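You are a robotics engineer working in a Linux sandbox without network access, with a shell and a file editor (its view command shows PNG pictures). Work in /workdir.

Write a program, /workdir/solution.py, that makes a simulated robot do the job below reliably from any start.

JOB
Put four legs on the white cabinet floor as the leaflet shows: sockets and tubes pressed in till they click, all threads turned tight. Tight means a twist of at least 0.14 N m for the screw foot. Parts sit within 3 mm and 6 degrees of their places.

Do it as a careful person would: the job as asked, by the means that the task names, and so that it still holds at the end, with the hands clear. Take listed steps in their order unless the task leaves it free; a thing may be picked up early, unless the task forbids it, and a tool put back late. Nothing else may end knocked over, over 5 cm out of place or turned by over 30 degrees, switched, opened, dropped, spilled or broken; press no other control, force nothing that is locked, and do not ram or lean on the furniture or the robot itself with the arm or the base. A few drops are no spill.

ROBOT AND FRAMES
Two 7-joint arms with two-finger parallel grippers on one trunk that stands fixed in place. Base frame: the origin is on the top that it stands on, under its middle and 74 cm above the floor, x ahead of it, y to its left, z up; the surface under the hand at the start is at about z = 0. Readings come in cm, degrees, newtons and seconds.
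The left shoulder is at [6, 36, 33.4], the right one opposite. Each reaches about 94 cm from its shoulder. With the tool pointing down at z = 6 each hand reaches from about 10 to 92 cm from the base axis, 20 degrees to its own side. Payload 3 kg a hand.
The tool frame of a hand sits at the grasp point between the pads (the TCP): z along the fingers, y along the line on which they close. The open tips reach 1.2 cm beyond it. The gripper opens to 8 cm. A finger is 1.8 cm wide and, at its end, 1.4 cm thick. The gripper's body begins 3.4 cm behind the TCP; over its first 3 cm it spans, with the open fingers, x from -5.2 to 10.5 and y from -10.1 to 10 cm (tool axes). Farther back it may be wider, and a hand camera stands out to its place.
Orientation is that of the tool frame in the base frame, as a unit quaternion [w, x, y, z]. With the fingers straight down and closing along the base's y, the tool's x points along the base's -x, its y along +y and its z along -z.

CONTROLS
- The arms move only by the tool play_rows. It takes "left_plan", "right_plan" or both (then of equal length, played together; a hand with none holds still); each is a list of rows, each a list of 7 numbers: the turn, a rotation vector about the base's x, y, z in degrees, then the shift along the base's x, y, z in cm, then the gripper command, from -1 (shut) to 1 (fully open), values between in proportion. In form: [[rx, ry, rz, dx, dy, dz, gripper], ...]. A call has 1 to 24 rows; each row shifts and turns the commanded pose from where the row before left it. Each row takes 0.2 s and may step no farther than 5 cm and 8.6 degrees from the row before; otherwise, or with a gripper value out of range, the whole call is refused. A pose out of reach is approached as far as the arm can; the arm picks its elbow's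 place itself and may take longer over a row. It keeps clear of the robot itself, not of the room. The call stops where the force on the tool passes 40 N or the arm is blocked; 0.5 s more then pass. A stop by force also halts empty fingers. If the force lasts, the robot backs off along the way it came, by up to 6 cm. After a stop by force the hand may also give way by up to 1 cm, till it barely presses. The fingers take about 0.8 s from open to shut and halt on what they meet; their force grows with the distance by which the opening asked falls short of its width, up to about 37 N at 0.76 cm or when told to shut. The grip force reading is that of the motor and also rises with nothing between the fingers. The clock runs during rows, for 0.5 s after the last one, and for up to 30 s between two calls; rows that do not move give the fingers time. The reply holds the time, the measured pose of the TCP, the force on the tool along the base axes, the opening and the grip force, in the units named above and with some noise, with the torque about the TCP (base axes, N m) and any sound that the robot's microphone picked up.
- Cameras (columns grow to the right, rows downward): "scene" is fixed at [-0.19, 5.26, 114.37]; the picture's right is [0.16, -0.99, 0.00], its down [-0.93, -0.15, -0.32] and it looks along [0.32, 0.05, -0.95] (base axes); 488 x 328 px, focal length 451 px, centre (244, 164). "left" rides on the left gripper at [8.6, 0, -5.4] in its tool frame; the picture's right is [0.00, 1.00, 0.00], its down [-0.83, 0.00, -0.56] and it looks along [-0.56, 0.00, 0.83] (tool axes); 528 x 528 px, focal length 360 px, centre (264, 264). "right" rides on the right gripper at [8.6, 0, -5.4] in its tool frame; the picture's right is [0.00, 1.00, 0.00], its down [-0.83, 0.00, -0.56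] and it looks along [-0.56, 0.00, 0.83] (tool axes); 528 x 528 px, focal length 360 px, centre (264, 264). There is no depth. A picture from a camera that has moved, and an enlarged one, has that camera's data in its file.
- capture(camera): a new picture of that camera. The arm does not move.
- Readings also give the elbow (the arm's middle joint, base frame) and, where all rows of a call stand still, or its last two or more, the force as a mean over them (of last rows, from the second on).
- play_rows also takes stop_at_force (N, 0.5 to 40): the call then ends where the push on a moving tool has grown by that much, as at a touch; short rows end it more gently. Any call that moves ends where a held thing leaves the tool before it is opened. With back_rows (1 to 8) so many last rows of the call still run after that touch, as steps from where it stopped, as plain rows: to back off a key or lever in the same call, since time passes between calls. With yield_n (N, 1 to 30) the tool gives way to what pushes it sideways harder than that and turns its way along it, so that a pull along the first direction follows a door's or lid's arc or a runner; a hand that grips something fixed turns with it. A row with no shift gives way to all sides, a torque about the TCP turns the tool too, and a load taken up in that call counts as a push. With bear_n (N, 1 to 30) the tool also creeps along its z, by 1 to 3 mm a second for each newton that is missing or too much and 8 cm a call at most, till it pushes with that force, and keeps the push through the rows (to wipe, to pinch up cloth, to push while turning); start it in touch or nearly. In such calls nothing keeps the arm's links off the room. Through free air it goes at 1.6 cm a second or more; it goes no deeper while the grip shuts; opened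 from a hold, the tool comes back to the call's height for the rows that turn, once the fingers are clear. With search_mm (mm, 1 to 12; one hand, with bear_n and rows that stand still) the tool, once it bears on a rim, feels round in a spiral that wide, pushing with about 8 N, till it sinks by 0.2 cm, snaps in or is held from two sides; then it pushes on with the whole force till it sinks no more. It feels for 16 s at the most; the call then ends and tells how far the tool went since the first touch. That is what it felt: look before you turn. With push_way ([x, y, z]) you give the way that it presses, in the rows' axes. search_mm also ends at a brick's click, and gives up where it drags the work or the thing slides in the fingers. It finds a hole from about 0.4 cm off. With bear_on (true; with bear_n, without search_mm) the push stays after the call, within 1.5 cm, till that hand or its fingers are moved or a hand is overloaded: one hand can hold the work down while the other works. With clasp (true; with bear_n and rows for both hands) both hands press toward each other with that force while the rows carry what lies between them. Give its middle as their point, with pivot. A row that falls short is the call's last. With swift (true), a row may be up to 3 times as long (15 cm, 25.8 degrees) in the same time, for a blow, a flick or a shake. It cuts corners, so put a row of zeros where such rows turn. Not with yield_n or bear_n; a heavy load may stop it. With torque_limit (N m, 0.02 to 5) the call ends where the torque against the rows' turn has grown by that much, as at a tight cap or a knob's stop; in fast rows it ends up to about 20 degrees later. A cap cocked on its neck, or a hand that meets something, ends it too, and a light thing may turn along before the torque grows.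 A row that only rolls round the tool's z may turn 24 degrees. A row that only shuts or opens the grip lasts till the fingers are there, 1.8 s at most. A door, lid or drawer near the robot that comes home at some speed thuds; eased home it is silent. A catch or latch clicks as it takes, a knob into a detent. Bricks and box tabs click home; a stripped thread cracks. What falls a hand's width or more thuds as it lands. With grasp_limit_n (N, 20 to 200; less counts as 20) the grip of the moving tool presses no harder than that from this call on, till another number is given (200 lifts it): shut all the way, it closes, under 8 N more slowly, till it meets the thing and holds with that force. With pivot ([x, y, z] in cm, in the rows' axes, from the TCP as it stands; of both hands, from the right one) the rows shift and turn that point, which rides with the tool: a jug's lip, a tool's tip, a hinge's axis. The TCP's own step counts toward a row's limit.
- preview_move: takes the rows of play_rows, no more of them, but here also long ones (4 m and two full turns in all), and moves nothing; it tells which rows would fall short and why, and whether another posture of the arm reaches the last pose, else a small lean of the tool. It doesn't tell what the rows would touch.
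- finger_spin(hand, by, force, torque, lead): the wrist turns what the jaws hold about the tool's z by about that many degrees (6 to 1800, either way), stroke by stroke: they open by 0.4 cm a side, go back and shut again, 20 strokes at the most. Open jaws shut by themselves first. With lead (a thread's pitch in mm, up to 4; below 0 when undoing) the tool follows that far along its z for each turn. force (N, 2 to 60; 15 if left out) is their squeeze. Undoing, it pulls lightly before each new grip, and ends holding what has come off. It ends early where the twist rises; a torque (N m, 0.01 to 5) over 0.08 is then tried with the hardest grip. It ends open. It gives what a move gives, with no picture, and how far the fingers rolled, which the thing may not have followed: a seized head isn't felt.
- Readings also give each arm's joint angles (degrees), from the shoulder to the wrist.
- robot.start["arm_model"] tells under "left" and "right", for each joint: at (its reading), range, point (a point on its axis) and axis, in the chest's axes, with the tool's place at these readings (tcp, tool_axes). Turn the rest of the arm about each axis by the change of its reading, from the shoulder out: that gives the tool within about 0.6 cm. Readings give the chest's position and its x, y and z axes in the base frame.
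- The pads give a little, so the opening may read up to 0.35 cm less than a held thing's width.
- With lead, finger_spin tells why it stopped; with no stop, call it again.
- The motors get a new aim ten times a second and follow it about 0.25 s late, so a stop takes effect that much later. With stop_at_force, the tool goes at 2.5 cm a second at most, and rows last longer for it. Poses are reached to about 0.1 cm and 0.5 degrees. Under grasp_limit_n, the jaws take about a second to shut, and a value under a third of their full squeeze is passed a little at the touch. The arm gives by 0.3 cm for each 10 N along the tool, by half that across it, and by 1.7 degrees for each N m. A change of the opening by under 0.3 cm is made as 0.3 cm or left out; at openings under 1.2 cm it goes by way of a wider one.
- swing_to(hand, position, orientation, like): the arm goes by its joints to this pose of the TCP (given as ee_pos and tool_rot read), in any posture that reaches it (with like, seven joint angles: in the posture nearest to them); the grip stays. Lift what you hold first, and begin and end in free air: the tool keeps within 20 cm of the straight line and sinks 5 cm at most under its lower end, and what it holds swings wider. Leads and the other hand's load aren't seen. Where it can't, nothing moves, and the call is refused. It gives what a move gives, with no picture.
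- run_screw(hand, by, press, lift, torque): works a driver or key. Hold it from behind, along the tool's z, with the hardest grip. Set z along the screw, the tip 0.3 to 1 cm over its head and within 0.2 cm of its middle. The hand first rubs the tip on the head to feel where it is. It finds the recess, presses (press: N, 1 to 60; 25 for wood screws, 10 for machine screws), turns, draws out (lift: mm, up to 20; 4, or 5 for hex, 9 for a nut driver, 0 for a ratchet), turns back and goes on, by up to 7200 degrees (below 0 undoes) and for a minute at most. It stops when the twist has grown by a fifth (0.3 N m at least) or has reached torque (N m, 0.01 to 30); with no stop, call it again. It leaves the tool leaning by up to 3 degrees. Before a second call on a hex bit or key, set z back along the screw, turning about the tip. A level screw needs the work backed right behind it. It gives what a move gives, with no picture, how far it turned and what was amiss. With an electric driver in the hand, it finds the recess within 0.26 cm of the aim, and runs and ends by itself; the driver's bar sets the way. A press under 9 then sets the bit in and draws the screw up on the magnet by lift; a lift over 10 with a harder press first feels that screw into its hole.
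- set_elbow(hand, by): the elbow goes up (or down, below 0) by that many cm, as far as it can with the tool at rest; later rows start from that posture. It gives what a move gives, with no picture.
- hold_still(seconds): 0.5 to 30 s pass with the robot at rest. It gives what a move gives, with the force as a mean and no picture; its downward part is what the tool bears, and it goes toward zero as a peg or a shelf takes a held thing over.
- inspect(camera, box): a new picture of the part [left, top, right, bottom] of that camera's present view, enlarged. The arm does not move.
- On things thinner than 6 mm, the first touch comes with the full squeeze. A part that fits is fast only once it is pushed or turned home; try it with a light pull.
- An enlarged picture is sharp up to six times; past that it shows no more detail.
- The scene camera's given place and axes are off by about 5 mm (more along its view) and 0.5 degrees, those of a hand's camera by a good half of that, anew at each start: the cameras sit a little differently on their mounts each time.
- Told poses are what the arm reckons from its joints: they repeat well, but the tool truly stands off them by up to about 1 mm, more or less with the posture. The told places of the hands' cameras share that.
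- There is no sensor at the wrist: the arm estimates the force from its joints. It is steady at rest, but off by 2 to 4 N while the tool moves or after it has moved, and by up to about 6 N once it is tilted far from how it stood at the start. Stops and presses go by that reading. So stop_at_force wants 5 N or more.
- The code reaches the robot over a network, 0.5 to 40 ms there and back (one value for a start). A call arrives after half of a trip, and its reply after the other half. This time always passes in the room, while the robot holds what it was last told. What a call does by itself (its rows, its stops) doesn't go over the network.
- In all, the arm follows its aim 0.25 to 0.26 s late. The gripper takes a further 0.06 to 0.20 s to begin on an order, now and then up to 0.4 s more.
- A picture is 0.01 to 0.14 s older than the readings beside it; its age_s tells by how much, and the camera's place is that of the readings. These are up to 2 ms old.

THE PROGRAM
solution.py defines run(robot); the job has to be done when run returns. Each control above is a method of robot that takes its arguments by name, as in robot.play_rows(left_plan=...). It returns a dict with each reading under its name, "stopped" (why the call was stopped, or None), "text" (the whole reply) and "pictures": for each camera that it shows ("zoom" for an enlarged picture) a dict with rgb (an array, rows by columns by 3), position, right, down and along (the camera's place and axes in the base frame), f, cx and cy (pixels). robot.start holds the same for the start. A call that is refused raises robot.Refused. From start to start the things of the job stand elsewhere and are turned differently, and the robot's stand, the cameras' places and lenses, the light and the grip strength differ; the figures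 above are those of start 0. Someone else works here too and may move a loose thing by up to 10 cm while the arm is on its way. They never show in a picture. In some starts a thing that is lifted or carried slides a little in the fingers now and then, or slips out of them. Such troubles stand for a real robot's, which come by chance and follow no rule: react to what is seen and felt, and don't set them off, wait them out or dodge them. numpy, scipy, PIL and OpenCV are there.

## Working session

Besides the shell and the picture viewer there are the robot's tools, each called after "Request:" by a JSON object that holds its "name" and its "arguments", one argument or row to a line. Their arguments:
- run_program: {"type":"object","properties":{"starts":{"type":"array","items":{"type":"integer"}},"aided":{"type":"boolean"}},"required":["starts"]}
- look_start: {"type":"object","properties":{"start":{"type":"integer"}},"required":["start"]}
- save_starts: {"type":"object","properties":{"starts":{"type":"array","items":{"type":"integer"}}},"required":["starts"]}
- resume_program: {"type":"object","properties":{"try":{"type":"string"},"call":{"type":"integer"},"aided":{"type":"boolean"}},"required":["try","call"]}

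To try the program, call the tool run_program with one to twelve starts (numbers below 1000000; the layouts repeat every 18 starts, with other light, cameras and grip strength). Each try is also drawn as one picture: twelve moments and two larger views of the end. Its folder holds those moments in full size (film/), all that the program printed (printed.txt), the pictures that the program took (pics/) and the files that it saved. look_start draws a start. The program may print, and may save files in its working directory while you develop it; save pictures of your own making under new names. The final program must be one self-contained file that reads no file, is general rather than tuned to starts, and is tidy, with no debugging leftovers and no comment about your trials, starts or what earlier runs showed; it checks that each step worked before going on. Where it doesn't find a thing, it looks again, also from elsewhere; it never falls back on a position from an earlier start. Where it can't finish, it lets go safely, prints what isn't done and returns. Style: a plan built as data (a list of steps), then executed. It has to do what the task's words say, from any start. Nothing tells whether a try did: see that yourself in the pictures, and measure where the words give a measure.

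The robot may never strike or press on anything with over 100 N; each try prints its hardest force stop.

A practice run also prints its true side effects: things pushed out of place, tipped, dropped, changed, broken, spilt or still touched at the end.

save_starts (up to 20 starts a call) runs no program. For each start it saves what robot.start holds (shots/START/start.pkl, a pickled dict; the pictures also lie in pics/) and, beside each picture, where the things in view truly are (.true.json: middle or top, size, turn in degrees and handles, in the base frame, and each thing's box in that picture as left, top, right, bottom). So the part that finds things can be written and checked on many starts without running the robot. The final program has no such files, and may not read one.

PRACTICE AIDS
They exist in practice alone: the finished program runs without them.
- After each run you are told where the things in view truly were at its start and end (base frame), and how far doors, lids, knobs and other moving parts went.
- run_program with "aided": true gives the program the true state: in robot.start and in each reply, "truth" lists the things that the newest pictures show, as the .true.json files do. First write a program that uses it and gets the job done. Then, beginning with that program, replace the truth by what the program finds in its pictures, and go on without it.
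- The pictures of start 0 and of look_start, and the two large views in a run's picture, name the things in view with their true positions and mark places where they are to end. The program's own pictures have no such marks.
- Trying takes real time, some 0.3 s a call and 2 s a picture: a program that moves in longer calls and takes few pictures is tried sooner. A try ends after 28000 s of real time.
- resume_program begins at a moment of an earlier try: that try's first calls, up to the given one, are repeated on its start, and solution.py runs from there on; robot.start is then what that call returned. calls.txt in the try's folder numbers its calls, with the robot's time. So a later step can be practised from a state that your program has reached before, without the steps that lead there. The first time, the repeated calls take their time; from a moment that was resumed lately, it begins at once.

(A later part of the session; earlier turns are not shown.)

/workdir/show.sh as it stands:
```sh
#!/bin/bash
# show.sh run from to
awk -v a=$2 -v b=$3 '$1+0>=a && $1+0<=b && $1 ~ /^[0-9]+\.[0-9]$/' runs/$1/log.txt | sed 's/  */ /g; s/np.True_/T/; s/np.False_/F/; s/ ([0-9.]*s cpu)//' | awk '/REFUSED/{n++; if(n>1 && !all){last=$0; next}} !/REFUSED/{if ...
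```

Request:
{"name": "run_program", "arguments": {
  "starts": [2,4,8,10,11,12,13,14,15,16,17],
  "aided": true
}}

```text
start 2: the program ran to its end; ended at 1657 s after 982 calls; force stops 16, the hardest at 49 N; side effects: none; picture: runs/027_start2/film.png
truly, at the start (base frame, cm): leg socket middle [23.0, 26.5, 3.8], turned -90.0 degrees; leg socket middle [25.6, 44.5, 3.6], turned -88.0 degrees; leg socket middle [24.9, -44.0, 2.0], turned -74.0 degrees; leg socket middle [26.3, -30.7, 3.8], turned 33.0 degrees; leg tube middle [34.9, 30.7, 3.2], turned -144.0 degrees; leg tube middle [16.7, 49.4, 1.7], turned 49.0 degrees; leg tube middle [2.1, -22.6, 1.7], turned -162.0 degrees; leg tube middle [37.8, -30.7, 3.2], turned 157.0 degrees; screw foot middle [41.7, 26.5, 3.8], turned -90.0 degrees; screw foot middle [46.0, 34.0, 3.8], turned -25.0 degrees; screw foot middle [41.7, -22.5, 3.8], turned -90.0 degrees; screw foot middle [49.4, -40.1, 1.9], turned 55.0 degrees; leg leaflet middle [60.7, 0.2, 13.3], turned -92.0 degrees; cabinet floor middle [28.7, 2.0, 2.4], turned -90.0 degrees; leg kit board middle [30.5, 2.0, 1.8], turned -90.0 degrees
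truly, at the end (base frame, cm): leg socket middle [36.8, -8.5, 4.5], turned -103.0 degrees; leg socket middle [22.1, -5.2, 4.5], turned -103.0 degrees; leg socket middle [27.1, 17.2, 5.5], turned -103.0 degrees; leg socket middle [41.7, 14.0, 5.5], turned -103.0 degrees; leg tube middle [36.8, -8.6, 8.5], turned 107.0 degrees; leg tube middle [27.1, 17.1, 9.5], turned -19.0 degrees; leg tube middle [59.8, -31.0, 1.7], turned 30.0 degrees; leg tube middle [41.7, 13.8, 9.5], turned 49.0 degrees; screw foot middle [41.8, 26.4, 3.8], turned -90.0 degrees; screw foot middle [46.1, 33.9, 3.8], turned -25.0 degrees; screw foot middle [41.8, -22.6, 3.8], turned -90.0 degrees; screw foot middle [49.4, -40.2, 1.9], turned 56.0 degrees
Setback in "press in the near left tube": the tube did not go into its place.
Setback in "press in the near left tube": the tube did not go into its place.
Setback in "press in the near left tube": the tube did not go into its place.
Setback in "press in the near left tube": the tube did not go into its place.
Setback in "press in the near left tube": the tube did not go into its place.
Setback in "press in the near left tube": the left arm was stopped on its way: stopped (left hand): the held thing left the tool; the commanded pose is now the measured one.
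Setback in "press in the near left tube": the fingers did not close on the tube as planned.
Not done: press in the near left tube; press in the near right tube; screw in the far right foot; screw in the far left foot; screw in the near left foot; screw in the near right foot; check the legs.

start 4: the program ran to its end; ended at 1621 s after 795 calls; force stops 0; side effects: none; picture: runs/027_start4/film.png
truly, at the start (base frame, cm): leg socket middle [28.0, 36.5, 3.8], turned -90.0 degrees; leg socket middle [29.6, 55.9, 2.8], turned -114.0 degrees; leg socket middle [17.6, -14.0, 2.8], turned 144.0 degrees; leg socket middle [23.6, -29.2, 3.5], turned 103.0 degrees; leg tube middle [49.1, 40.2, 3.2], turned -124.0 degrees; leg tube middle [38.9, 53.1, 3.2], turned -117.0 degrees; leg tube middle [33.9, -10.2, 5.6], turned 151.0 degrees; leg tube middle [38.0, -23.0, 5.6], turned -90.0 degrees; screw foot middle [46.1, 33.2, 3.8], turned -98.0 degrees; screw foot middle [49.4, 53.6, 3.8], turned -40.0 degrees; screw foot middle [41.6, -16.2, 3.8], turned 140.0 degrees; screw foot middle [49.7, -20.6, 3.8], turned 88.0 degrees; leg leaflet middle [65.7, 10.2, 13.3], turned -89.0 degrees; cabinet floor middle [33.7, 12.0, 2.4], turned -90.0 degrees; leg kit board middle [35.5, 12.0, 1.8], turned -90.0 degrees
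truly, at the end (base frame, cm): leg socket middle [41.2, 0.5, 4.3], turned -90.0 degrees; leg socket middle [41.2, 23.5, 4.3], turned -90.0 degrees; leg socket middle [26.2, 23.5, 4.3], turned 90.0 degrees; leg socket middle [26.2, 0.5, 4.3], turned 90.0 degrees; leg tube middle [26.2, 0.5, 8.3], turned -166.0 degrees; leg tube middle [26.2, 23.5, 8.3], turned -14.0 degrees; leg tube middle [41.2, 0.5, 8.3], turned 168.0 degrees; leg tube middle [41.2, 23.5, 8.3], turned -118.0 degrees; screw foot middle [26.2, 0.5, 11.7], turned -71.0 degrees; screw foot middle [26.2, 23.5, 11.7], turned -143.0 degrees; screw foot middle [41.2, 23.5, 11.7], turned 142.0 degrees; screw foot middle [41.2, 0.5, 11.7], turned 135.0 degrees
Setback in "screw in the near left foot": the fingers did not close on the foot as planned.
Setback in "screw in the near right foot": the foot slipped out of the fingers.
All four legs are fitted and tight.

start 8: the program ran to its end; ended at 1401 s after 625 calls; force stops 1, the hardest at 42 N; side effects: none; picture: runs/027_start8/film.png
truly, at the start (base frame, cm): leg socket middle [28.0, 26.5, 3.8], turned -90.0 degrees; leg socket middle [36.0, 47.2, 2.0], turned 95.0 degrees; leg socket middle [18.6, -23.0, 2.8], turned 66.0 degrees; leg socket middle [27.4, -40.0, 2.9], turned -179.0 degrees; leg tube middle [40.6, 30.9, 3.2], turned -81.0 degrees; leg tube middle [46.4, 44.6, 3.2], turned 105.0 degrees; leg tube middle [41.7, -18.9, 3.2], turned -166.0 degrees; leg tube middle [42.9, -37.7, 3.2], turned 9.0 degrees; screw foot middle [47.2, 29.8, 3.8], turned -19.0 degrees; screw foot middle [46.7, 37.0, 3.8], turned -90.0 degrees; screw foot middle [49.9, -29.6, 3.8], turned 95.0 degrees; screw foot middle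 [51.6, -39.8, 3.8], turned 57.0 degrees; leg leaflet middle [63.2, 4.9, 13.3], turned -90.0 degrees; cabinet floor middle [33.7, 2.0, 2.4], turned -90.0 degrees; leg kit board middle [35.5, 2.0, 1.8], turned -90.0 degrees
truly, at the end (base frame, cm): leg socket middle [41.2, -9.5, 4.3], turned -90.0 degrees; leg socket middle [41.2, 13.5, 4.3], turned 90.0 degrees; leg socket middle [26.2, 13.5, 4.3], turned -90.0 degrees; leg socket middle [26.2, -9.5, 4.3], turned 90.0 degrees; leg tube middle [26.2, 13.5, 8.3], turned -33.0 degrees; leg tube middle [41.2, -9.5, 8.3], turned 89.0 degrees; leg tube middle [26.2, -9.5, 8.3], turned 116.0 degrees; leg tube middle [41.2, 13.5, 8.3], turned -124.0 degrees; screw foot middle [26.2, -9.5, 11.7], turned -69.0 degrees; screw foot middle [26.2, 13.5, 11.7], turned 142.0 degrees; screw foot middle [41.2, -9.5, 11.7], turned 114.0 degrees; screw foot middle [41.2, 13.5, 11.7], turned 104.0 degrees
All four legs are fitted and tight.

start 10: the program ran to its end; ended at 1539 s after 724 calls; force stops 0; side effects: none; picture: runs/027_start10/film.png
truly, at the start (base frame, cm): leg socket middle [28.0, 26.5, 3.8], turned -90.0 degrees; leg socket middle [28.0, 37.0, 3.8], turned -90.0 degrees; leg socket middle [26.2, -43.1, 2.0], turned 89.0 degrees; leg socket middle [19.0, -33.1, 2.8], turned -130.0 degrees; leg tube middle [38.0, 26.5, 5.6], turned -90.0 degrees; leg tube middle [26.5, 44.3, 3.2], turned 127.0 degrees; leg tube middle [44.4, -27.1, 3.2], turned -122.0 degrees; leg tube middle [48.5, -40.3, 3.2], turned 80.0 degrees; screw foot middle [46.8, 31.8, 3.8], turned 126.0 degrees; screw foot middle [46.9, 40.9, 3.8], turned -148.0 degrees; screw foot middle [46.4, -19.2, 3.8],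 turned -1.0 degrees; screw foot middle [39.5, -39.5, 3.8], turned 165.0 degrees; leg leaflet middle [63.7, -0.4, 13.3], turned -90.0 degrees; cabinet floor middle [33.7, 2.0, 2.4], turned -90.0 degrees; leg kit board middle [35.5, 2.0, 1.8], turned -90.0 degrees
truly, at the end (base frame, cm): leg socket middle [41.2, -9.5, 4.3], turned -90.0 degrees; leg socket middle [41.2, 13.5, 4.3], turned -90.0 degrees; leg socket middle [26.2, 13.5, 4.3], turned 90.0 degrees; leg socket middle [26.2, -9.5, 4.3], turned -90.0 degrees; leg tube middle [41.2, -9.5, 8.3], turned -97.0 degrees; leg tube middle [26.2, 13.5, 8.3], turned -59.0 degrees; leg tube middle [26.2, -9.5, 8.3], turned 42.0 degrees; leg tube middle [41.2, 13.5, 8.3], turned -77.0 degrees; screw foot middle [26.2, -9.5, 11.7], turned 100.0 degrees; screw foot middle [41.2, 13.5, 11.7], turned 141.0 degrees; screw foot middle [41.2, -9.5, 11.7], turned 6.0 degrees; screw foot middle [26.2, 13.5, 11.7], turned -152.0 degrees
Setback in "press in the near right socket": the fingers did not close on the socket as planned.
All four legs are fitted and tight.

start 11: the program ran to its end; ended at 777 s after 524 calls; force stops 1, the hardest at 42 N; side effects: none; picture: runs/027_start11/film.png
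truly, at the start (base frame, cm): leg socket middle [28.0, 26.5, 3.8], turned -90.0 degrees; leg socket middle [28.0, 37.0, 3.8], turned -90.0 degrees; leg socket middle [36.0, -41.7, 2.8], turned 42.0 degrees; leg socket middle [24.3, -35.5, 3.8], turned -143.0 degrees; leg tube middle [38.0, 26.5, 5.6], turned -90.0 degrees; leg tube middle [27.2, 45.3, 3.2], turned -170.0 degrees; leg tube middle [19.6, -20.2, 3.2], turned 116.0 degrees; leg tube middle [50.3, -48.2, 1.7], turned 107.0 degrees; screw foot middle [47.8, 32.9, 3.8], turned -146.0 degrees; screw foot middle [49.9, -26.9, 3.8], turned 22.0 degrees; screw foot middle [42.1, -30.8, 3.8], turned 93.0 degrees; leg leaflet middle [65.1, 2.4, 13.3], turned -89.0 degrees; cabinet floor middle [33.7, 2.0, 2.4], turned -90.0 degrees; leg kit board middle [35.5, 2.0, 1.8], turned -90.0 degrees
truly, at the end (base frame, cm): leg socket middle [41.2, -9.5, 4.3], turned -90.0 degrees; leg socket middle [26.2, 13.5, 4.3], turned -90.0 degrees; leg socket middle [41.2, 13.5, 4.3], turned -90.0 degrees; leg socket middle [26.2, -9.5, 4.3], turned 90.0 degrees; leg tube middle [41.2, -9.5, 8.3], turned -159.0 degrees; leg tube middle [26.2, 13.5, 8.3], turned -58.0 degrees; leg tube middle [2.5, -6.3, 1.7], turned 135.0 degrees; leg tube middle [41.2, 13.5, 8.3], turned 98.0 degrees; screw foot middle [47.8, 32.9, 3.8], turned -146.0 degrees; screw foot middle [47.3, 54.7, 2.3], turned 173.0 degrees; screw foot middle [49.9, -26.9, 3.8], turned 22.0 degrees; screw foot middle [42.1, -30.8, 3.8], turned 93.0 degrees
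Setback in "press in the near right socket": a tube no longer lies where it was seen.
Setback in "press in the near right tube": no tube lies so that it can be grasped.
Setback in "press in the near right tube": no tube lies so that it can be grasped.
Setback in "press in the near right tube": no tube was found.
Setback in "press in the near right tube": no tube was found.
Setback in "press in the near right tube": no tube lies so that it can be grasped.
Setback in "press in the near right tube": no tube was found.
Setback in "press in the near right tube": no tube lies so that it can be grasped.
Not done: press in the near right tube; screw in the far right foot; screw in the far left foot; screw in the near left foot; screw in the near right foot; check the legs.

start 12: the program ran to its end; ended at 1545 s after 759 calls; force stops 1, the hardest at 43 N; side effects: none; picture: runs/027_start12/film.png
truly, at the start (base frame, cm): leg socket middle [28.0, 36.5, 3.8], turned -90.0 degrees; leg socket middle [28.0, 47.0, 3.8], turned -90.0 degrees; leg socket middle [28.0, -12.5, 3.8], turned -90.0 degrees; leg socket middle [14.4, -19.8, 2.4], turned 152.0 degrees; leg tube middle [38.5, 40.6, 3.2], turned -89.0 degrees; leg tube middle [38.0, 53.9, 3.2], turned -95.0 degrees; leg tube middle [40.0, -8.5, 3.2], turned -94.0 degrees; leg tube middle [40.9, -29.4, 3.2], turned 75.0 degrees; screw foot middle [46.1, 39.6, 3.8], turned 151.0 degrees; screw foot middle [46.6, 54.1, 3.8], turned 179.0 degrees; screw foot middle [46.7, -17.9, 3.8], turned 111.0 degrees; screw foot middle [47.5, -29.3, 3.8], turned 120.0 degrees; leg leaflet middle [65.3, 13.8, 13.3], turned -91.0 degrees; cabinet floor middle [33.7, 12.0, 2.4], turned -90.0 degrees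; leg kit board middle [35.5, 12.0, 1.8], turned -90.0 degrees
truly, at the end (base frame, cm): leg socket middle [41.2, 23.5, 4.3], turned -90.0 degrees; leg socket middle [26.2, 23.5, 4.3], turned -90.0 degrees; leg socket middle [41.2, 0.5, 4.3], turned -90.0 degrees; leg socket middle [26.2, 0.5, 4.3], turned -90.0 degrees; leg tube middle [26.2, 23.5, 8.3], turned -149.0 degrees; leg tube middle [41.2, 23.5, 8.3], turned 177.0 degrees; screw foot middle [26.2, 0.5, 11.7], turned 143.0 degrees; screw foot middle [41.2, 23.5, 11.7], turned 94.0 degrees; screw foot middle [41.2, 0.5, 11.7], turned 103.0 degrees; screw foot middle [26.2, 23.5, 11.7], turned 153.0 degrees
Setback in "press in the far left tube": a tube no longer lies where it was seen.
All four legs are fitted and tight.

start 13: the program ran to its end; ended at 619 s after 448 calls; force stops 1, the hardest at 42 N; side effects: none; picture: runs/027_start13/film.png
truly, at the start (base frame, cm): leg socket middle [28.0, 26.5, 3.8], turned -90.0 degrees; leg socket middle [28.0, 37.0, 3.8], turned -90.0 degrees; leg socket middle [20.7, -35.2, 3.5], turned -174.0 degrees; leg socket middle [36.4, -40.0, 2.8], turned -172.0 degrees; leg tube middle [46.5, 47.9, 2.4], turned -164.0 degrees; leg tube middle [38.0, -22.5, 5.6], turned -90.0 degrees; leg tube middle [38.0, -33.0, 5.6], turned -90.0 degrees; screw foot middle [39.5, 33.6, 3.8], turned -53.0 degrees; screw foot middle [30.7, 56.2, 2.3], turned 44.0 degrees; screw foot middle [46.7, -22.5, 3.8], turned -90.0 degrees; screw foot middle [49.8, -34.3, 3.8], turned 42.0 degrees; leg leaflet middle [64.7, -5.4, 13.3], turned -87.0 degrees
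truly, at the end (base frame, cm): 
Setback in "press in the near right socket": the socket slipped out of the fingers.
Setback in "press in the near right socket": the socket slipped out of the fingers.
Setback in "press in the near right socket": no socket lies so that it can be grasped.
Setback in "press in the near right socket": no socket lies so that it can be grasped.
Setback in "press in the near right socket": no socket lies so that it can be grasped.
Setback in "press in the near right socket": no socket lies so that it can be grasped.
Setback in "press in the near right socket": no socket lies so that it can be grasped.
Not done: press in the near right socket; press in the far right tube; press in the far left tube; press in the near left tube; press in the near right tube; screw in the far right foot; screw in the far left foot; screw in the near left foot; screw in the near right foot; check the legs.

start 14: the program ran to its end; ended at 1623 s after 781 calls; force stops 1, the hardest at 42 N; side effects: none; picture: runs/027_start14/film.png
truly, at the start (base frame, cm): leg socket middle [28.0, 36.5, 3.8], turned -90.0 degrees; leg socket middle [40.5, 55.5, 2.8], turned 54.0 degrees; leg socket middle [35.0, -32.1, 2.8], turned -25.0 degrees; leg socket middle [19.5, -23.4, 3.6], turned -7.0 degrees; leg tube middle [38.0, 36.5, 5.6], turned -90.0 degrees; leg tube middle [27.9, 68.6, 1.7], turned 71.0 degrees; leg tube middle [38.0, -12.5, 5.6], turned -90.0 degrees; leg tube middle [51.2, -27.8, 3.2], turned -54.0 degrees; screw foot middle [46.7, 36.5, 3.8], turned -90.0 degrees; screw foot middle [50.6, 51.4, 3.8], turned -4.0 degrees; screw foot middle [47.6, -15.6, 3.8], turned 58.0 degrees; screw foot middle [43.8, -33.6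, 1.9], turned -179.0 degrees; leg leaflet middle [65.4, 12.9, 13.3], turned -93.0 degrees; leg kit board middle [35.5, 12.0, 1.8], turned -90.0 degrees; cabinet floor middle [33.7, 12.0, 2.4], turned -90.0 degrees
truly, at the end (base frame, cm): leg socket middle [26.2, 23.5, 4.3], turned -90.0 degrees; leg socket middle [41.2, 0.5, 4.3], turned 90.0 degrees; leg socket middle [26.2, 0.5, 4.3], turned -90.0 degrees; leg socket middle [41.2, 23.5, 4.3], turned -90.0 degrees; leg tube middle [26.2, 23.5, 8.3], turned -45.0 degrees; leg tube middle [26.2, 0.5, 8.3], turned -2.0 degrees; leg tube middle [41.2, 0.5, 8.3], turned -69.0 degrees; leg tube middle [41.2, 23.5, 8.3], turned -103.0 degrees; screw foot middle [26.2, 0.5, 11.7], turned -127.0 degrees; screw foot middle [41.2, 23.5, 11.7], turned -76.0 degrees; screw foot middle [41.2, 0.5, 11.7], turned 63.0 degrees; screw foot middle [26.2, 23.5, 11.7], turned -21.0 degrees
Setback in "press in the near right tube": no tube was found.
Setback in "screw in the near left foot": the foot cannot be put down as it is held.
All four legs are fitted and tight.

start 15: the program ran to its end; ended at 1586 s after 723 calls; force stops 3, the hardest at 42 N; side effects: none; picture: runs/027_start15/film.png
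truly, at the start (base frame, cm): leg socket middle [28.0, 36.5, 3.8], turned -90.0 degrees; leg socket middle [30.0, 55.2, 2.8], turned 166.0 degrees; leg socket middle [23.8, -13.0, 3.8], turned -2.0 degrees; leg socket middle [21.2, -24.5, 3.5], turned -6.0 degrees; leg tube middle [43.8, 42.2, 3.2], turned 119.0 degrees; leg tube middle [34.0, 69.3, 1.7], turned 121.0 degrees; leg tube middle [39.8, -18.1, 3.2], turned 58.0 degrees; leg tube middle [48.5, -28.3, 3.2], turned 137.0 degrees; screw foot middle [46.7, 36.5, 3.8], turned -90.0 degrees; screw foot middle [49.4, 54.3, 3.8], turned 173.0 degrees; screw foot middle [47.2, -17.6, 3.8], turned -41.0 degrees; screw foot middle [39.3, -28.7, 3.8], turned 90.0 degrees; leg leaflet middle [65.5, 14.3, 13.3], turned -88.0 degrees; cabinet floor middle [33.7, 12.0, 2.4], turned -90.0 degrees; leg kit board middle [35.5, 12.0, 1.8], turned -90.0 degrees
truly, at the end (base frame, cm): leg socket middle [26.2, 23.5, 4.3], turned -90.0 degrees; leg socket middle [41.2, 23.5, 4.3], turned 90.0 degrees; leg socket middle [41.2, 0.5, 4.3], turned 90.0 degrees; leg socket middle [26.2, 0.5, 4.3], turned -90.0 degrees; leg tube middle [26.2, 23.5, 8.3], turned 30.0 degrees; leg tube middle [41.2, 23.5, 8.3], turned -148.0 degrees; screw foot middle [26.2, 0.5, 11.7], turned 170.0 degrees; screw foot middle [41.2, 0.5, 11.7], turned 139.0 degrees; screw foot middle [41.2, 23.5, 11.7], turned -1.0 degrees; screw foot middle [26.2, 23.5, 11.7], turned 92.0 degrees
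All four legs are fitted and tight.

start 16: the program ran to its end; ended at 1802 s after 927 calls; force stops 3, the hardest at 42 N; side effects: none; picture: runs/027_start16/film.png
truly, at the start (base frame, cm): leg socket middle [28.0, 36.5, 3.8], turned -90.0 degrees; leg socket middle [28.0, 47.0, 3.8], turned -90.0 degrees; leg socket middle [18.0, -22.4, 2.8], turned 16.0 degrees; leg socket middle [30.8, -29.9, 2.9], turned -7.0 degrees; leg tube middle [38.0, 36.5, 5.6], turned -90.0 degrees; leg tube middle [63.5, 40.2, 1.7], turned 8.0 degrees; leg tube middle [38.0, -12.5, 5.6], turned -90.0 degrees; leg tube middle [39.2, -27.0, 3.2], turned 71.0 degrees; screw foot middle [45.2, 32.4, 3.8], turned -180.0 degrees; screw foot middle [49.2, 51.4, 3.8], turned 174.0 degrees; screw foot middle [46.7, -12.5, 3.8], turned -90.0 degrees; screw foot middle [48.1, -29.7, 3.8], turned 131.0 degrees; leg leaflet middle [65.4, 10.5, 13.3], turned -91.0 degrees; cabinet floor middle [33.7, 12.0, 2.4], turned -90.0 degrees; leg kit board middle [35.5, 12.0, 1.8], turned -90.0 degrees
truly, at the end (base frame, cm): leg socket middle [26.2, 23.5, 4.3], turned -90.0 degrees; leg socket middle [26.2, 0.5, 4.3], turned -90.0 degrees; leg socket middle [41.2, 23.5, 4.3], turned -90.0 degrees; leg socket middle [41.2, 0.5, 4.3], turned -90.0 degrees; leg tube middle [41.2, 23.5, 8.3], turned -109.0 degrees; leg tube middle [41.2, 0.5, 8.3], turned -81.0 degrees; leg tube middle [26.2, 23.5, 8.3], turned -69.0 degrees; screw foot middle [26.2, 0.5, 11.7], turned 164.0 degrees; screw foot middle [41.2, 23.5, 11.7], turned -176.0 degrees; screw foot middle [41.2, 0.5, 11.7], turned -51.0 degrees; screw foot middle [26.2, 23.5, 11.7], turned -157.0 degrees
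Setback in "press in the near left socket": the socket slipped out of the fingers.
Setback in "press in the near right tube": the fingers did not close on the tube as planned.
Setback in "press in the near right tube": the tube slipped out of the fingers.
Setback in "press in the near right tube": a tube no longer lies where it was seen.
All four legs are fitted and tight.

start 17: the program ran to its end; ended at 1522 s after 714 calls; force stops 2, the hardest at 43 N; side effects: none; picture: runs/027_start17/film.png
truly, at the start (base frame, cm): leg socket middle [28.0, 36.5, 3.8], turned -90.0 degrees; leg socket middle [28.0, 47.0, 3.8], turned -90.0 degrees; leg socket middle [24.5, -16.2, 3.5], turned 75.0 degrees; leg socket middle [22.4, -25.7, 3.5], turned -158.0 degrees; leg tube middle [38.0, 36.5, 5.6], turned -90.0 degrees; leg tube middle [46.6, 52.3, 3.2], turned -42.0 degrees; leg tube middle [33.8, -8.2, 3.2], turned 167.0 degrees; leg tube middle [38.0, -23.0, 5.6], turned -90.0 degrees; screw foot middle [46.7, 36.5, 3.8], turned -90.0 degrees; screw foot middle [62.2, 45.2, 2.3], turned 41.0 degrees; screw foot middle [45.7, -19.5, 3.8], turned 62.0 degrees; screw foot middle [41.6, -30.5, 3.8], turned -37.0 degrees; leg leaflet middle [64.5, 12.2, 13.3], turned -89.0 degrees; cabinet floor middle [33.7, 12.0, 2.4], turned -90.0 degrees; leg kit board middle [35.5, 12.0, 1.8], turned -90.0 degrees
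truly, at the end (base frame, cm): leg socket middle [41.2, 0.5, 4.3], turned -90.0 degrees; leg socket middle [26.2, 23.5, 4.3], turned -90.0 degrees; leg socket middle [41.2, 23.5, 4.3], turned -90.0 degrees; leg socket middle [26.2, 0.5, 4.3], turned 90.0 degrees; leg tube middle [41.2, 23.5, 8.3], turned -106.0 degrees; leg tube middle [26.2, 23.5, 8.3], turned -82.0 degrees; leg tube middle [41.2, 0.5, 8.3], turned -39.0 degrees; screw foot middle [41.2, 0.5, 11.7], turned -128.0 degrees; screw foot middle [26.2, 0.5, 11.7], turned 112.0 degrees; screw foot middle [41.2, 23.5, 11.7], turned 112.0 degrees; screw foot middle [26.2, 23.5, 11.7], turned -27.0 degrees
Setback in "press in the far left tube": the tube slipped out of the fingers.
All four legs are fitted and tight.
```

```bash
cd /workdir; grep -n "SETBACK\|REFUSED\|OFF POST\|EASE\|SHORT\|END" runs/027_start*/log.txt | sed 's/runs.027_//; s/.log.txt:[0-9]*: */ /; s/  */ /g' | grep -v "^start2 " | cut -c1-150
```

```text
start10 6.4 EASE [ 46. -23. -23. 127. -9. 74. 26.]
start10 262.4 SHORT pick_up left [-0.32 -0.19 -0.94] [ 32. 66. 53. 90. -34. 45. -75.]
start10 263.1 SHORT settle_at left [-0.32 -0.19 -0.97] [ 32. 66. 53. 90. -34. 45. -75.]
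start10 263.8 SHORT settle_at left [-0.32 -0.19 -0.96] [ 32. 66. 53. 90. -34. 45. -75.]
start10 264.5 SHORT settle_at left [-0.32 -0.19 -0.96] [ 32. 66. 53. 90. -34. 45. -75.]
start10 268.5 SETBACK in pick_up : the fingers did not close on the socket as planned view 34 call 176
start10 523.2 REFUSED [ 57. 36. -79. 153. 40. 80. -24.] [ 49. -15. -2. 123. 1. 117. -178.]
start10 523.2 REFUSED [ 57. 36. -79. 153. 40. 80. -24.] [ 51. -2. -21. 130. 11. 108. -139.]
start10 523.2 REFUSED [ 57. 36. -79. 153. 40. 80. -24.] [ 53. 8. -37. 137. 19. 100. -107.]
start10 707.8 SHORT draw_back left [ 0.11 -0.14 0.44] [ 10. 17. 43. 120. -15. 48. -152.]
start10 1535.2 END cpu 107 views 127
start11 149.7 REFUSED [ 79. 41. -88. 152. 52. 72. -40.] [ 35. -2. -29. 149. -32. 56. -107.]
start11 234.4 SETBACK in recognise : a tube no longer lies where it was seen view 33 call 154
start11 412.7 REFUSED [-78. -0. 58. 153. 112. 29. 38.] [-16. 35. 67. 124. 24. 31. -96.]
start11 505.2 REFUSED [ 50. 65. 35. 71. -28. 26. -16.] [ 11. 20. 50. 138. 115. 31. 21.]
start11 531.8 SETBACK in next_grasp : no tube lies so that it can be grasped view 66 call 334
start11 567.5 SETBACK in next_grasp : no tube lies so that it can be grasped view 76 call 365
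start11 610.8 SETBACK in next_grasp : no tube was found view 86 call 396
start11 648.1 SETBACK in next_grasp : no tube was found view 96 call 427
start11 685.0 SETBACK in next_grasp : no tube lies so that it can be grasped view 106 call 458
start11 727.7 SETBACK in next_grasp : no tube was found view 116 call 489
start11 765.4 SETBACK in next_grasp : no tube lies so that it can be grasped view 126 call 520
start11 765.4 END cpu 130 views 127
start12 448.1 SETBACK in recognise : a tube no longer lies where it was seen view 54 call 292
start12 520.3 REFUSED [ 84. -16. -146. 152. -136. -22. 96.] [ 97. -6. -132. 153. -22. 35. 58.]
start12 520.3 REFUSED [ 84. -16. -146. 152. -136. -22. 96.] [ 93. -10. -136. 153. -57. 17. 70.]
start12 520.3 REFUSED [ 84. -16. -146. 152. -136. -22. 96.] [ 90. -12. -140. 153. -83. 4. 79.]
start12 520.3 REFUSED [ 83. -14. -139. 154. -106. -8. 83.] [ 102. -2. -125. 155. 29. 60. 40.]
start12 520.3 REFUSED [ 83. -14. -139. 154. -106. -8. 83.] [ 97. -6. -129. 154. -8. 41. 52.]
start12 520.3 REFUSED [ 83. -14. -139. 154. -106. -8. 83.] [ 93. -8. -132. 154. -38. 26. 61.]
start12 529.9 REFUSED [ 108. -20. -121. 153. 66. 64. 22.] [ 54. 24. -65. 158. 96. 102. 13.]
start12 561.2 OFF POSTURE [ -30. 0. -8. 153. -135. -28. 105.] [ -68. 1. 31. 153. -136. -28. 106.]
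start12 581.1 REFUSED [ -52. -20. 22. 135. -144. -30. 105.] [-14. -7. 32. 142. -83. 41. 42.]
start12 581.1 REFUSED [ -52. -20. 22. 135. -144. -30. 105.] [ -26. -11. 29. 140. -102. 20. 61.]
start12 1177.8 EASE [ 51. 24. 18. 105. -9. 52. 74.]
start12 1179.9 EASE [ 48. 22. 18. 108. -8. 51. 70.]
start12 1236.1 EASE [ 51. 25. 19. 105. -9. 51. 74.]
start12 1238.2 EASE [ 48. 22. 18. 109. -8. 50. 70.]
start12 1541.7 END cpu 98 views 130
start13 325.0 SETBACK in carry : the socket slipped out of the fingers view 41 call 217
start13 428.8 SETBACK in carry : the socket slipped out of the fingers view 58 call 290
start13 463.5 SETBACK in next_grasp : no socket lies so that it can be grasped view 68 call 321
start13 500.4 SETBACK in next_grasp : no socket lies so that it can be grasped view 78 call 352
start13 537.1 SETBACK in next_grasp : no socket lies so that it can be grasped view 88 call 383
start13 572.8 SETBACK in next_grasp : no socket lies so that it can be grasped view 98 call 414
start13 609.1 SETBACK in next_grasp : no socket lies so that it can be grasped view 108 call 445
start13 609.1 END cpu 98 views 109
start14 488.2 SETBACK in next_grasp : no tube was found view 53 call 290
start14 552.4 REFUSED [ 50. 19. -82. 150. -109. 21. 43.] [ 102. -28. -116. 126. -65. 39. 51.]
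start14 1124.1 SETBACK in carry : the foot cannot be put down as it is held view 101 call 573
start14 1124.1 SETBACK in carry : the foot slipped out of the fingers view 101 call 573
start14 1619.1 END cpu 101 views 141
start15 415.5 REFUSED [-70. 15. 56. 146. 57. 48. -28.] [-110. 48. 125. 134. 8. 82. -95.]
start15 468.5 REFUSED [ -32. 12. 38. 150. 111. -16. -114.] [ 15. 26. -33. 120. 44. 43. -109.]
start15 468.5 REFUSED [ -32. 12. 38. 150. 111. -16. -114.] [ 3. 22. -16. 127. 61. 28. -110.]
start15 468.5 REFUSED [ -32. 12. 38. 150. 111. -16. -114.] [ -6. 19. -1. 134. 75. 16. -111.]
start15 930.9 SHORT draw_back right [-0.26 0.13 0.57] [ 29. 39. 39. 88. -26. 63. -78.]
start15 1193.9 EASE [ 47. 22. 23. 113. -11. 47. 76.]
start15 1196.0 EASE [ 44. 20. 22. 116. -10. 46. 72.]
start15 1254.1 EASE [ 52. 25. 18. 105. -9. 52. 74.]
start15 1256.3 EASE [ 48. 22. 17. 108. -8. 50. 70.]
start15 1344.9 REFUSED [ -54. -31. 40. 132. 30. 83. -136.] [ -46. 24. 90. 137. -17. 75. -126.]
start15 1581.6 END cpu 93 views 119
start16 223.6 SETBACK in pick_up : the socket slipped out of the fingers view 31 call 150
start16 347.2 REFUSED [ 76. 58. -91. 158. 54. 82. -42.] [ 42. -12. -54. 145. 5. 89. 18.]
start16 563.1 SHORT pick_up left [-0.14 -0.47 0.53] [ 52. 58. 27. 66. -44. 82. 88.]
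start16 660.9 SETBACK in pick_up : the fingers did not close on the tube as planned view 81 call 428
start16 737.5 SETBACK in pick_up : the tube slipped out of the fingers view 96 call 486
start16 788.1 SETBACK in recognise : a tube no longer lies where it was seen view 109 call 528
start16 865.9 REFUSED [-20. -37. 34. 149. -15. 84. -44.] [ -18. 35. 75. 123. -8. 88. -140.]
start16 1447.3 EASE [ 57. 24. 12. 105. -6. 52. 73.]
start16 1449.5 EASE [ 54. 21. 11. 109. -6. 50. 69.]
start16 1451.6 EASE [ 51. 19. 10. 112. -5. 49. 65.]
start16 1506.2 EASE [ 52. 25. 18. 105. -10. 52. 75.]
start16 1508.4 EASE [ 48. 22. 17. 108. -9. 50. 71.]
start16 1799.7 END cpu 138 views 176
start17 381.7 SETBACK in pick_up : the tube slipped out of the fingers view 46 call 240
start17 1104.4 EASE [ 40. 22. 30. 111. -15. 51. 33.]
start17 1518.3 END cpu 96 views 126
start4 431.8 SHORT pick_up left [0.56 0.38 0.56] [-17. 14. 8. 139. 39. 41. -73.]
start4 559.1 SHORT draw_back right [0.32 0.11 0.33] [ 44. 3. 2. 134. 0. 44. -58.]
start4 963.1 SETBACK in pick_up : the fingers did not close on the foot as planned view 83 call 488
start4 1246.2 SHORT pick_up left [0.32 0.55 0.66] [ -40. 19. 26. 140. -138. -21. -104.]
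start4 1246.2 REFUSED [ -50. -6. 33. 140. -142. -28. -93.] [ -87. 44. 72. 134. -87. 29. -131.]
start4 1246.2 REFUSED [ -50. -6. 33. 140. -142. -28. -93.] [ -77. 32. 62. 135. -101. 14. -121.]
start4 1281.7 SETBACK in carry : the foot slipped out of the fingers view 110 call 634
start4 1387.1 REFUSED [ -6. -36. 27. 133. 11. 118. -12.] [-46. 34. 90. 140. -4. 77. -65.]
start4 1616.5 END cpu 98 views 143
start8 408.8 REFUSED [ 12. 2. -5. 154. 1. 38. -164.] [ 1. -32. -0. 105. -0. 75. 0.]
start8 1396.0 END cpu 76 views 107
```

```bash
cd /workdir && ./show.sh 027_start2 330 700 175 | grep -v "recognise\|next_grasp"
```

```text
 332.0 pick_up -> o3.30
 338.2 look_at_load -> v40 moved 0.09 hold [-3.12 0. 0.37] axis [ 1. -0. -0.] q0.94 err [ 0.1 -0.11 -0.02] tilt 0.2/1
 340.4 look_at_load -> v41 moved 0.14 hold [-3.06 0. 0.28] axis [ 1. -0. 0.] q0.92 err [ 0.09 -0.03 0.07] tilt 0.3/0
 345.0 . play_r [6] [36.17 -9.17 11.55] F [ 0.6 -1. 1.9] o3.30 ['stopped in row 12 (right hand): felt']
 362.0 . play_r [30, 4] [35.96 -9.31 11.52] F [ 4.4 -0.9 6.1] o3.25 ['the right went: [-0.22, -0.15, -0.03]']
 363.0 look_at_load -> v42 moved 0.07 hold [-3.01 0. 0.26] axis [1. 0. 0.01] q0.91 err [ 0. -0.1 0.11] tilt 1.6/2
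 363.0 let go tube [36.1 -9.6 8.51] t2 q0.63 tool [35.95 -9.31 11.52]
 368.4 put_in -> (False, 'tube [36.17 -9.46 8.42] t0 q0.63')
 368.4 press_home 
 377.2 check_in_place -> ([43], 'tube [36.17 -9.49 8.26] t1 q1.06', array([ 0.04, -0.04, 0.9 ]), 'err [-0.03 0.01 -0.14] tilt 0.9/0')
 381.8 . play_r [6] [36.24 -9.39 13.81] F [-0.7 -1.2 0.5] o1.48 ['stopped in row 8 (right hand): felt']
 385.2 . play_r [] [36.22 -9.38 13.69] F [-1.1 -0.7 1.9] o1.46 ['heard: snap', 'stopped in row 15 (right hand): the force on the tool passed its limit']
 387.0 fit_part ======== tube [ 7.5 11.5 0. ] call 244
 412.2 pick_up left tube [ 37.71 -30.57 3.34] t92 q0.65 ASIDE c6.3 w3.0 z-3.2 s0.0 p-90 slant11 o5.2
 419.5 shut o2.81
 422.8 pick_up -> o2.81
 422.8 lay_aside 
 431.3 look_at_load -> v47 moved 0.12 hold [-3.28 0. 0.33] axis [-1. -0. -0.01] q0.96 err [0.01 0.04 0.04] tilt 89.3/88
 435.2 . play_r [5] [55.4 49.87 2.14] F [-1. 0.6 -0.4] o2.81 ['stopped in row 10 (left hand): felt']
 435.2 let go tube [57.04 47.03 1.79] t90 q0.65 tool [55.4 49.87 2.14]
 440.3 lay_aside ->
 462.6 pick_up left tube [57.03 46.84 1.7 ] t90 q0.77 fit c3.4 w3.4 z3.1 s0.0 p-60 slant30 o5.6
 469.1 shut o3.33
 472.4 pick_up -> o3.33
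 478.6 look_at_load -> v53 moved 0.06 hold [2.73 0. 1.88] axis [-0.87 0. -0.5 ] q0.88 err [ 0.08 -0.04 0.08] tilt 0.1/1
 481.1 look_at_load -> v54 moved 0.01 hold [2.74 0. 1.89] axis [-0.87 0. -0.5 ] q0.78 err [ 0.07 -0.09 0.07] tilt 0.1/1
 484.0 . play_r [6] [36.43 13.74 13.53] F [-0.5 3. 2.7] o3.33 ['stopped in row 6 (left hand): felt']
 493.0 . play_r [30, 4] [36.86 13.9 12.78] F [0. 4.8 2.8] o3.33 ['the left went: [0.4, 0.19, -0.76]', 'stopped in row 3 (left hand): it sank and bears again, or is held from']
 494.1 look_at_load -> v55 moved 0.11 hold [2.7 0. 1.94] axis [-0.86 0. -0.51] q0.83 err [ 0.13 0.03 -0.02] tilt 2.6/5
 498.6 look_at_load -> v56 moved 0.03 hold [2.67 0. 1.94] axis [-0.86 0. -0.51] q0.82 err [0.08 0.01 0.02] tilt 0.2/2
 501.1 look_at_load -> v57 moved 0.09 hold [2.72 0. 1.89] axis [-0.86 0. -0.5 ] q0.74 err [ 0.14 0.01 -0.02] tilt 0.4/2
 504.8 . play_r [6] [36.46 13.79 14.37] F [3.1 5.3 2.5] o3.33 ['stopped in row 2 (left hand): felt']
 510.1 . play_r [30, 4] [37.14 14.41 13.63] F [-0.1 2.9 3.7] o3.33 ['the left went: [0.63, 0.66, -0.74]', 'stopped in row 3 (left hand): it sank and bears again, or is held fr
 511.2 look_at_load -> v58 moved 0.01 hold [2.72 0. 1.89] axis [-0.86 0. -0.5 ] q0.73 err [ 0.11 0.03 -0.01] tilt 7.8/10
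 515.9 look_at_load -> v59 moved 0.25 hold [2.81 0. 1.77] axis [-0.88 0. -0.48] q0.84 err [-0.09 -0.14 0.04] tilt 1.4/4
 518.2 look_at_load -> v60 moved 0.07 hold [2.75 0. 1.8 ] axis [-0.88 0. -0.48] q0.84 err [-0.12 -0.17 0.1 ] tilt 0.8/2
 519.7 . play_r [] [36.6 13.78 14.93] F [1.2 4.4 5.7] o3.30 ['stopped in row 1 (left hand): the force on the tool passed its limit a']
 520.7 . play_r [6] [36.6 13.8 14.93] F [1.5 3.2 4.3] o3.30 ['stopped in row 2 (left hand): felt']
 530.3 . play_r [30, 4] [36.9 14.19 12.72] F [-0.9 5.5 4.2] o3.30 ['the left went: [0.29, 0.36, -2.2]', 'heard: snap', 'stopped in row 3 (left hand): it sank and bears again, 
 530.3 let go tube [36.64 13.98 9.45] t2 q0.77 tool [36.9 14.19 12.72]
 534.8 put_in -> (True, 'tube [36.2 13.54 8.3 ] t0 q0.77')
 534.8 fit_part ======== tube [-7.5 11.5 0. ] call 335
 561.3 pick_up left tube [16.84 49.32 1.72] t91 q0.60 ASIDE c15.0 w3.4 z1.0 s0.9 p-45 slant50 o5.3
 566.8 . play_r [10] [18.66 48.25 2.69] F [-1.4 3.8 4.2] o5.30 ['stopped in row 4 (left hand): felt']
 568.5 shut o3.35
 571.8 pick_up -> o3.35
 571.8 lay_aside 
 576.6 look_at_load -> SLID v64 moved 0.85 hold [0.82 0. 2.16] axis [-0.66 -0.1 -0.74] q0.79 err [-0.28 0.17 0.13] tilt 6.5/6
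 579.3 look_at_load -> v65 moved 0.03 hold [0.81 0. 2.17] axis [-0.67 -0.1 -0.74] q0.73 err [-0.26 0.09 0.17] tilt 0.3/3
 583.0 . play_r [5] [59.55 38.76 6.41] F [-0.5 -0.7 -2. ] o3.33 ['stopped in row 8 (left hand): felt']
 583.0 let go tube [60.05 38.03 4.27] t0 q0.60 tool [59.55 38.76 6.41]
 587.5 lay_aside ->
 601.5 pick_up left tube [60.15 38.09 4.05] t1 q0.72 fit c4.5 w3.4 z2.0 s0.0 p-15 slant15 o5.6
 609.1 shut o3.43
 612.5 pick_up -> o3.43
 619.2 look_at_load -> v69 moved 0.09 hold [0.47 0. 2.16] axis [-0.26 0. -0.97] q0.67 err [ 0.02 -0.03 0.02] tilt 0.3/1
 620.7 . play_r [] [21.27 13.49 13.76] F [-2.3 1. -0.5] o3.43 ['stopped in row 2 (left hand): the force on the tool passed its limit a']
 621.8 look_at_load -> v70 moved 0.02 hold [0.46 0. 2.16] axis [-0.26 -0. -0.97] q0.66 err [ 0.01 -0.1 -0.03] tilt 0.3/1
 622.8 SHORT settle_at left [-0.03 0.03 -0.52] [ 110. -30. -62. 166. -36. 52. -157.]
 623.6 SHORT settle_at left [-0.03 0.13 -0.5 ] [ 110. -29. -62. 166. -36. 51. -156.]
 624.4 . play_r [] [21.28 13.32 13.68] F [-1.7 0. 0.7] o3.43 ['stopped in row 1 (left hand): the force on the tool passed its limit a']
 625.4 . play_r [6] [21.29 13.29 13.66] F [-1.6 1. 1.3] o3.43 ['stopped in row 2 (left hand): felt']
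 642.5 . play_r [30, 4] [21.38 13.4 13.64] F [-3.6 -1.1 6.2] o3.43 ['the left went: [0.05, 0.11, -0.01]']
 643.6 look_at_load -> v71 moved 0.13 hold [0.39 0. 2.08] axis [-0.25 0. -0.97] q0.72 err [ 0.02 -0.08 -0.07] tilt 0.1/1
 648.2 look_at_load -> v72 moved 0.06 hold [0.38 0. 2.14] axis [-0.25 0. -0.97] q0.68 err [-0.05 -0.1 -0.12] tilt 0.1/1
 650.6 look_at_load -> v73 moved 0.06 hold [0.37 0. 2.07] axis [-0.25 0. -0.97] q0.71 err [ 0.08 -0.12 -0.11] tilt 0.1/1
 651.7 SHORT settle_at left [-0.09 0.07 -0.45] [ 109. -29. -62. 167. -36. 50. -157.]
 652.4 SHORT settle_at left [-0.01 0.14 -0.44] [ 109. -29. -62. 167. -37. 50. -157.]
 653.2 . play_r [] [21.29 13.32 13.45] F [-1.2 0.9 -0.2] o3.38 ['stopped in row 1 (left hand): the force on the tool passed its limit a']
 654.3 . play_r [6] [21.32 13.29 13.31] F [-0.3 1. 0.4] o3.38 ['stopped in row 3 (left hand): felt']
 671.3 . play_r [30, 4] [21.27 13.35 13.32] F [-1.2 0.9 8.4] o3.38 ['the left went: [-0.03, 0.07, -0.01]']
 672.3 look_at_load -> SLID v74 moved 0.55 hold [0.02 0. 1.74] axis [-0.26 0.01 -0.97] q0.64 err [-0.12 0.09 0.03] tilt 1.3/1
 676.9 look_at_load -> v75 moved 0.08 hold [-0.03 0. 1.8 ] axis [-0.26 0.01 -0.97] q0.65 err [-0.16 0.14 0.01] tilt 0.0/2
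 679.2 look_at_load -> v76 moved 0.11 hold [0.01 0. 1.7 ] axis [-0.26 0.01 -0.97] q0.64 err [-0.09 0.09 0.01] tilt 0.4/2
 680.5 SHORT settle_at left [-0.05 0.16 -0.55] [ 109. -27. -62. 166. -34. 48. -157.]
 681.4 . play_r [] [21.48 13.1 13.03] F [-2.1 0.8 4.1] o3.33 ['stopped in row 1 (left hand): the force on the tool passed its limit a']
 682.3 . play_r [6] [21.48 13.11 13.03] F [-1.8 0.9 3. ] o3.33 ['stopped in row 2 (left hand): felt']
 699.2 . play_r [30, 4] [21.45 13.17 13.04] F [-1.1 -2. 7.2] o3.33 ['the left went: [-0.05, 0.08, 0.0]']
```

```bash
cd /workdir && ls && wc -l src/*.py && cat src/j_plan.py
```

```text
a.txt
a2.txt
b.txt
b2.txt
build.py
dev
ed.py
mont.py
pics
runs
shots
show.sh
solution.py
src
src_bak024
start0
t.py
t2.py
t_all.sh
t_close.py
t_col.py
t_dims.py
t_dry.py
t_held.py
t_kin.py
t_park.py
t_plan.py
t_surv.py
tab.py
  180 src/a_geometry.py
   97 src/b_kit.py
  157 src/c_body.py
  337 src/d_arm.py
  224 src/e_sight.py
  253 src/f_parts.py
  195 src/g_grasps.py
  195 src/h_looking.py
  257 src/i_skills.py
   82 src/j_plan.py
 1977 total


# --------------------------------------------------------------------------------------------
# The plan
# --------------------------------------------------------------------------------------------

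SIGHT_DOUBT = 0.15


def check_legs(space):
    """Look at each leg from two sides and measure how its parts sit."""
    for name, leg in LEGS.items():
        parts = [part for part in space.parts
                 if part.fitted and stands_in(homes(space, part.kind, leg), part)]
        arm = space.arms[int(leg[1] < 0)]
        views = look_closely(space, arm, parts[1])
        for part in parts:
            where, quality = fit(part, views, space.things(but=part), STANDING_DOUBT, by_colour=False)
            aside, above, turned = offsets_from(homes(space, part.kind, leg), where)
            if quality < BORNE_OUT or max(aside, abs(above)) > 0.3 + SIGHT_DOUBT or turned > 6:
                raise Setback(f'the {part.kind.name} of the {name} leg was not seen to sit right')


def free_hands(space):
    """Lay down whatever a hand holds; where there is no better place, right below it."""
    for arm in space.arms:
        try:
            if arm.load:
                lay_aside(space, arm)
        except Setback:
            if arm.load:
                arm.move(shifted(arm.tool, -arm.tool[2, 3] * UP), stop_at_force=6)
                draw_back(arm, arm.opening + LET_GO)


def withdraw(space):
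    free_hands(space)
    for arm in sorted(space.arms, key=lambda arm: -np.abs(arm.joints - PARKED).max()):
        space.park(arm)


@dataclass
class Step:
    name: str
    action: object
    arguments: tuple = ()


PLAN = [
    Step('find the cabinet floor and the parts', take_bearings),
    *(Step(f'press in the {name} socket', fit_part, (SOCKET, leg, press_home)) for name, leg in LEGS.items()),
    *(Step(f'press in the {name} tube', fit_part, (TUBE, leg, press_home)) for name, leg in LEGS.items()),
    *(Step(f'screw in the {name} foot', fit_part, (FOOT, leg, screw_tight)) for name, leg in LEGS.items()),
    Step('check the legs', check_legs),
]
ATTEMPTS = 7


def carry_out(space, step):
    """Try a step till it has worked; after a setback, begin with empty hands and a fresh look."""
    for attempt in range(ATTEMPTS):
        try:
            if attempt and space.loose():
                free_hands(space)
                survey(space)
            step.action(space, *step.arguments)
            return True
        except Setback as setback:
            print(f'Setback in "{step.name}": {setback}.')
    return False


def run(robot):
    space, to_do = Workspace(robot), list(PLAN)
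    while to_do and carry_out(space, to_do[0]):
        to_do.pop(0)
    not_done = [step.name for step in to_do]
    try:
        withdraw(space)
    except Setback as setback:
        not_done.append(f'draw the arms back ({setback})')
    print(f'Not done: {"; ".join(not_done)}.' if not_done else 'All four legs are fitted and tight.')
```

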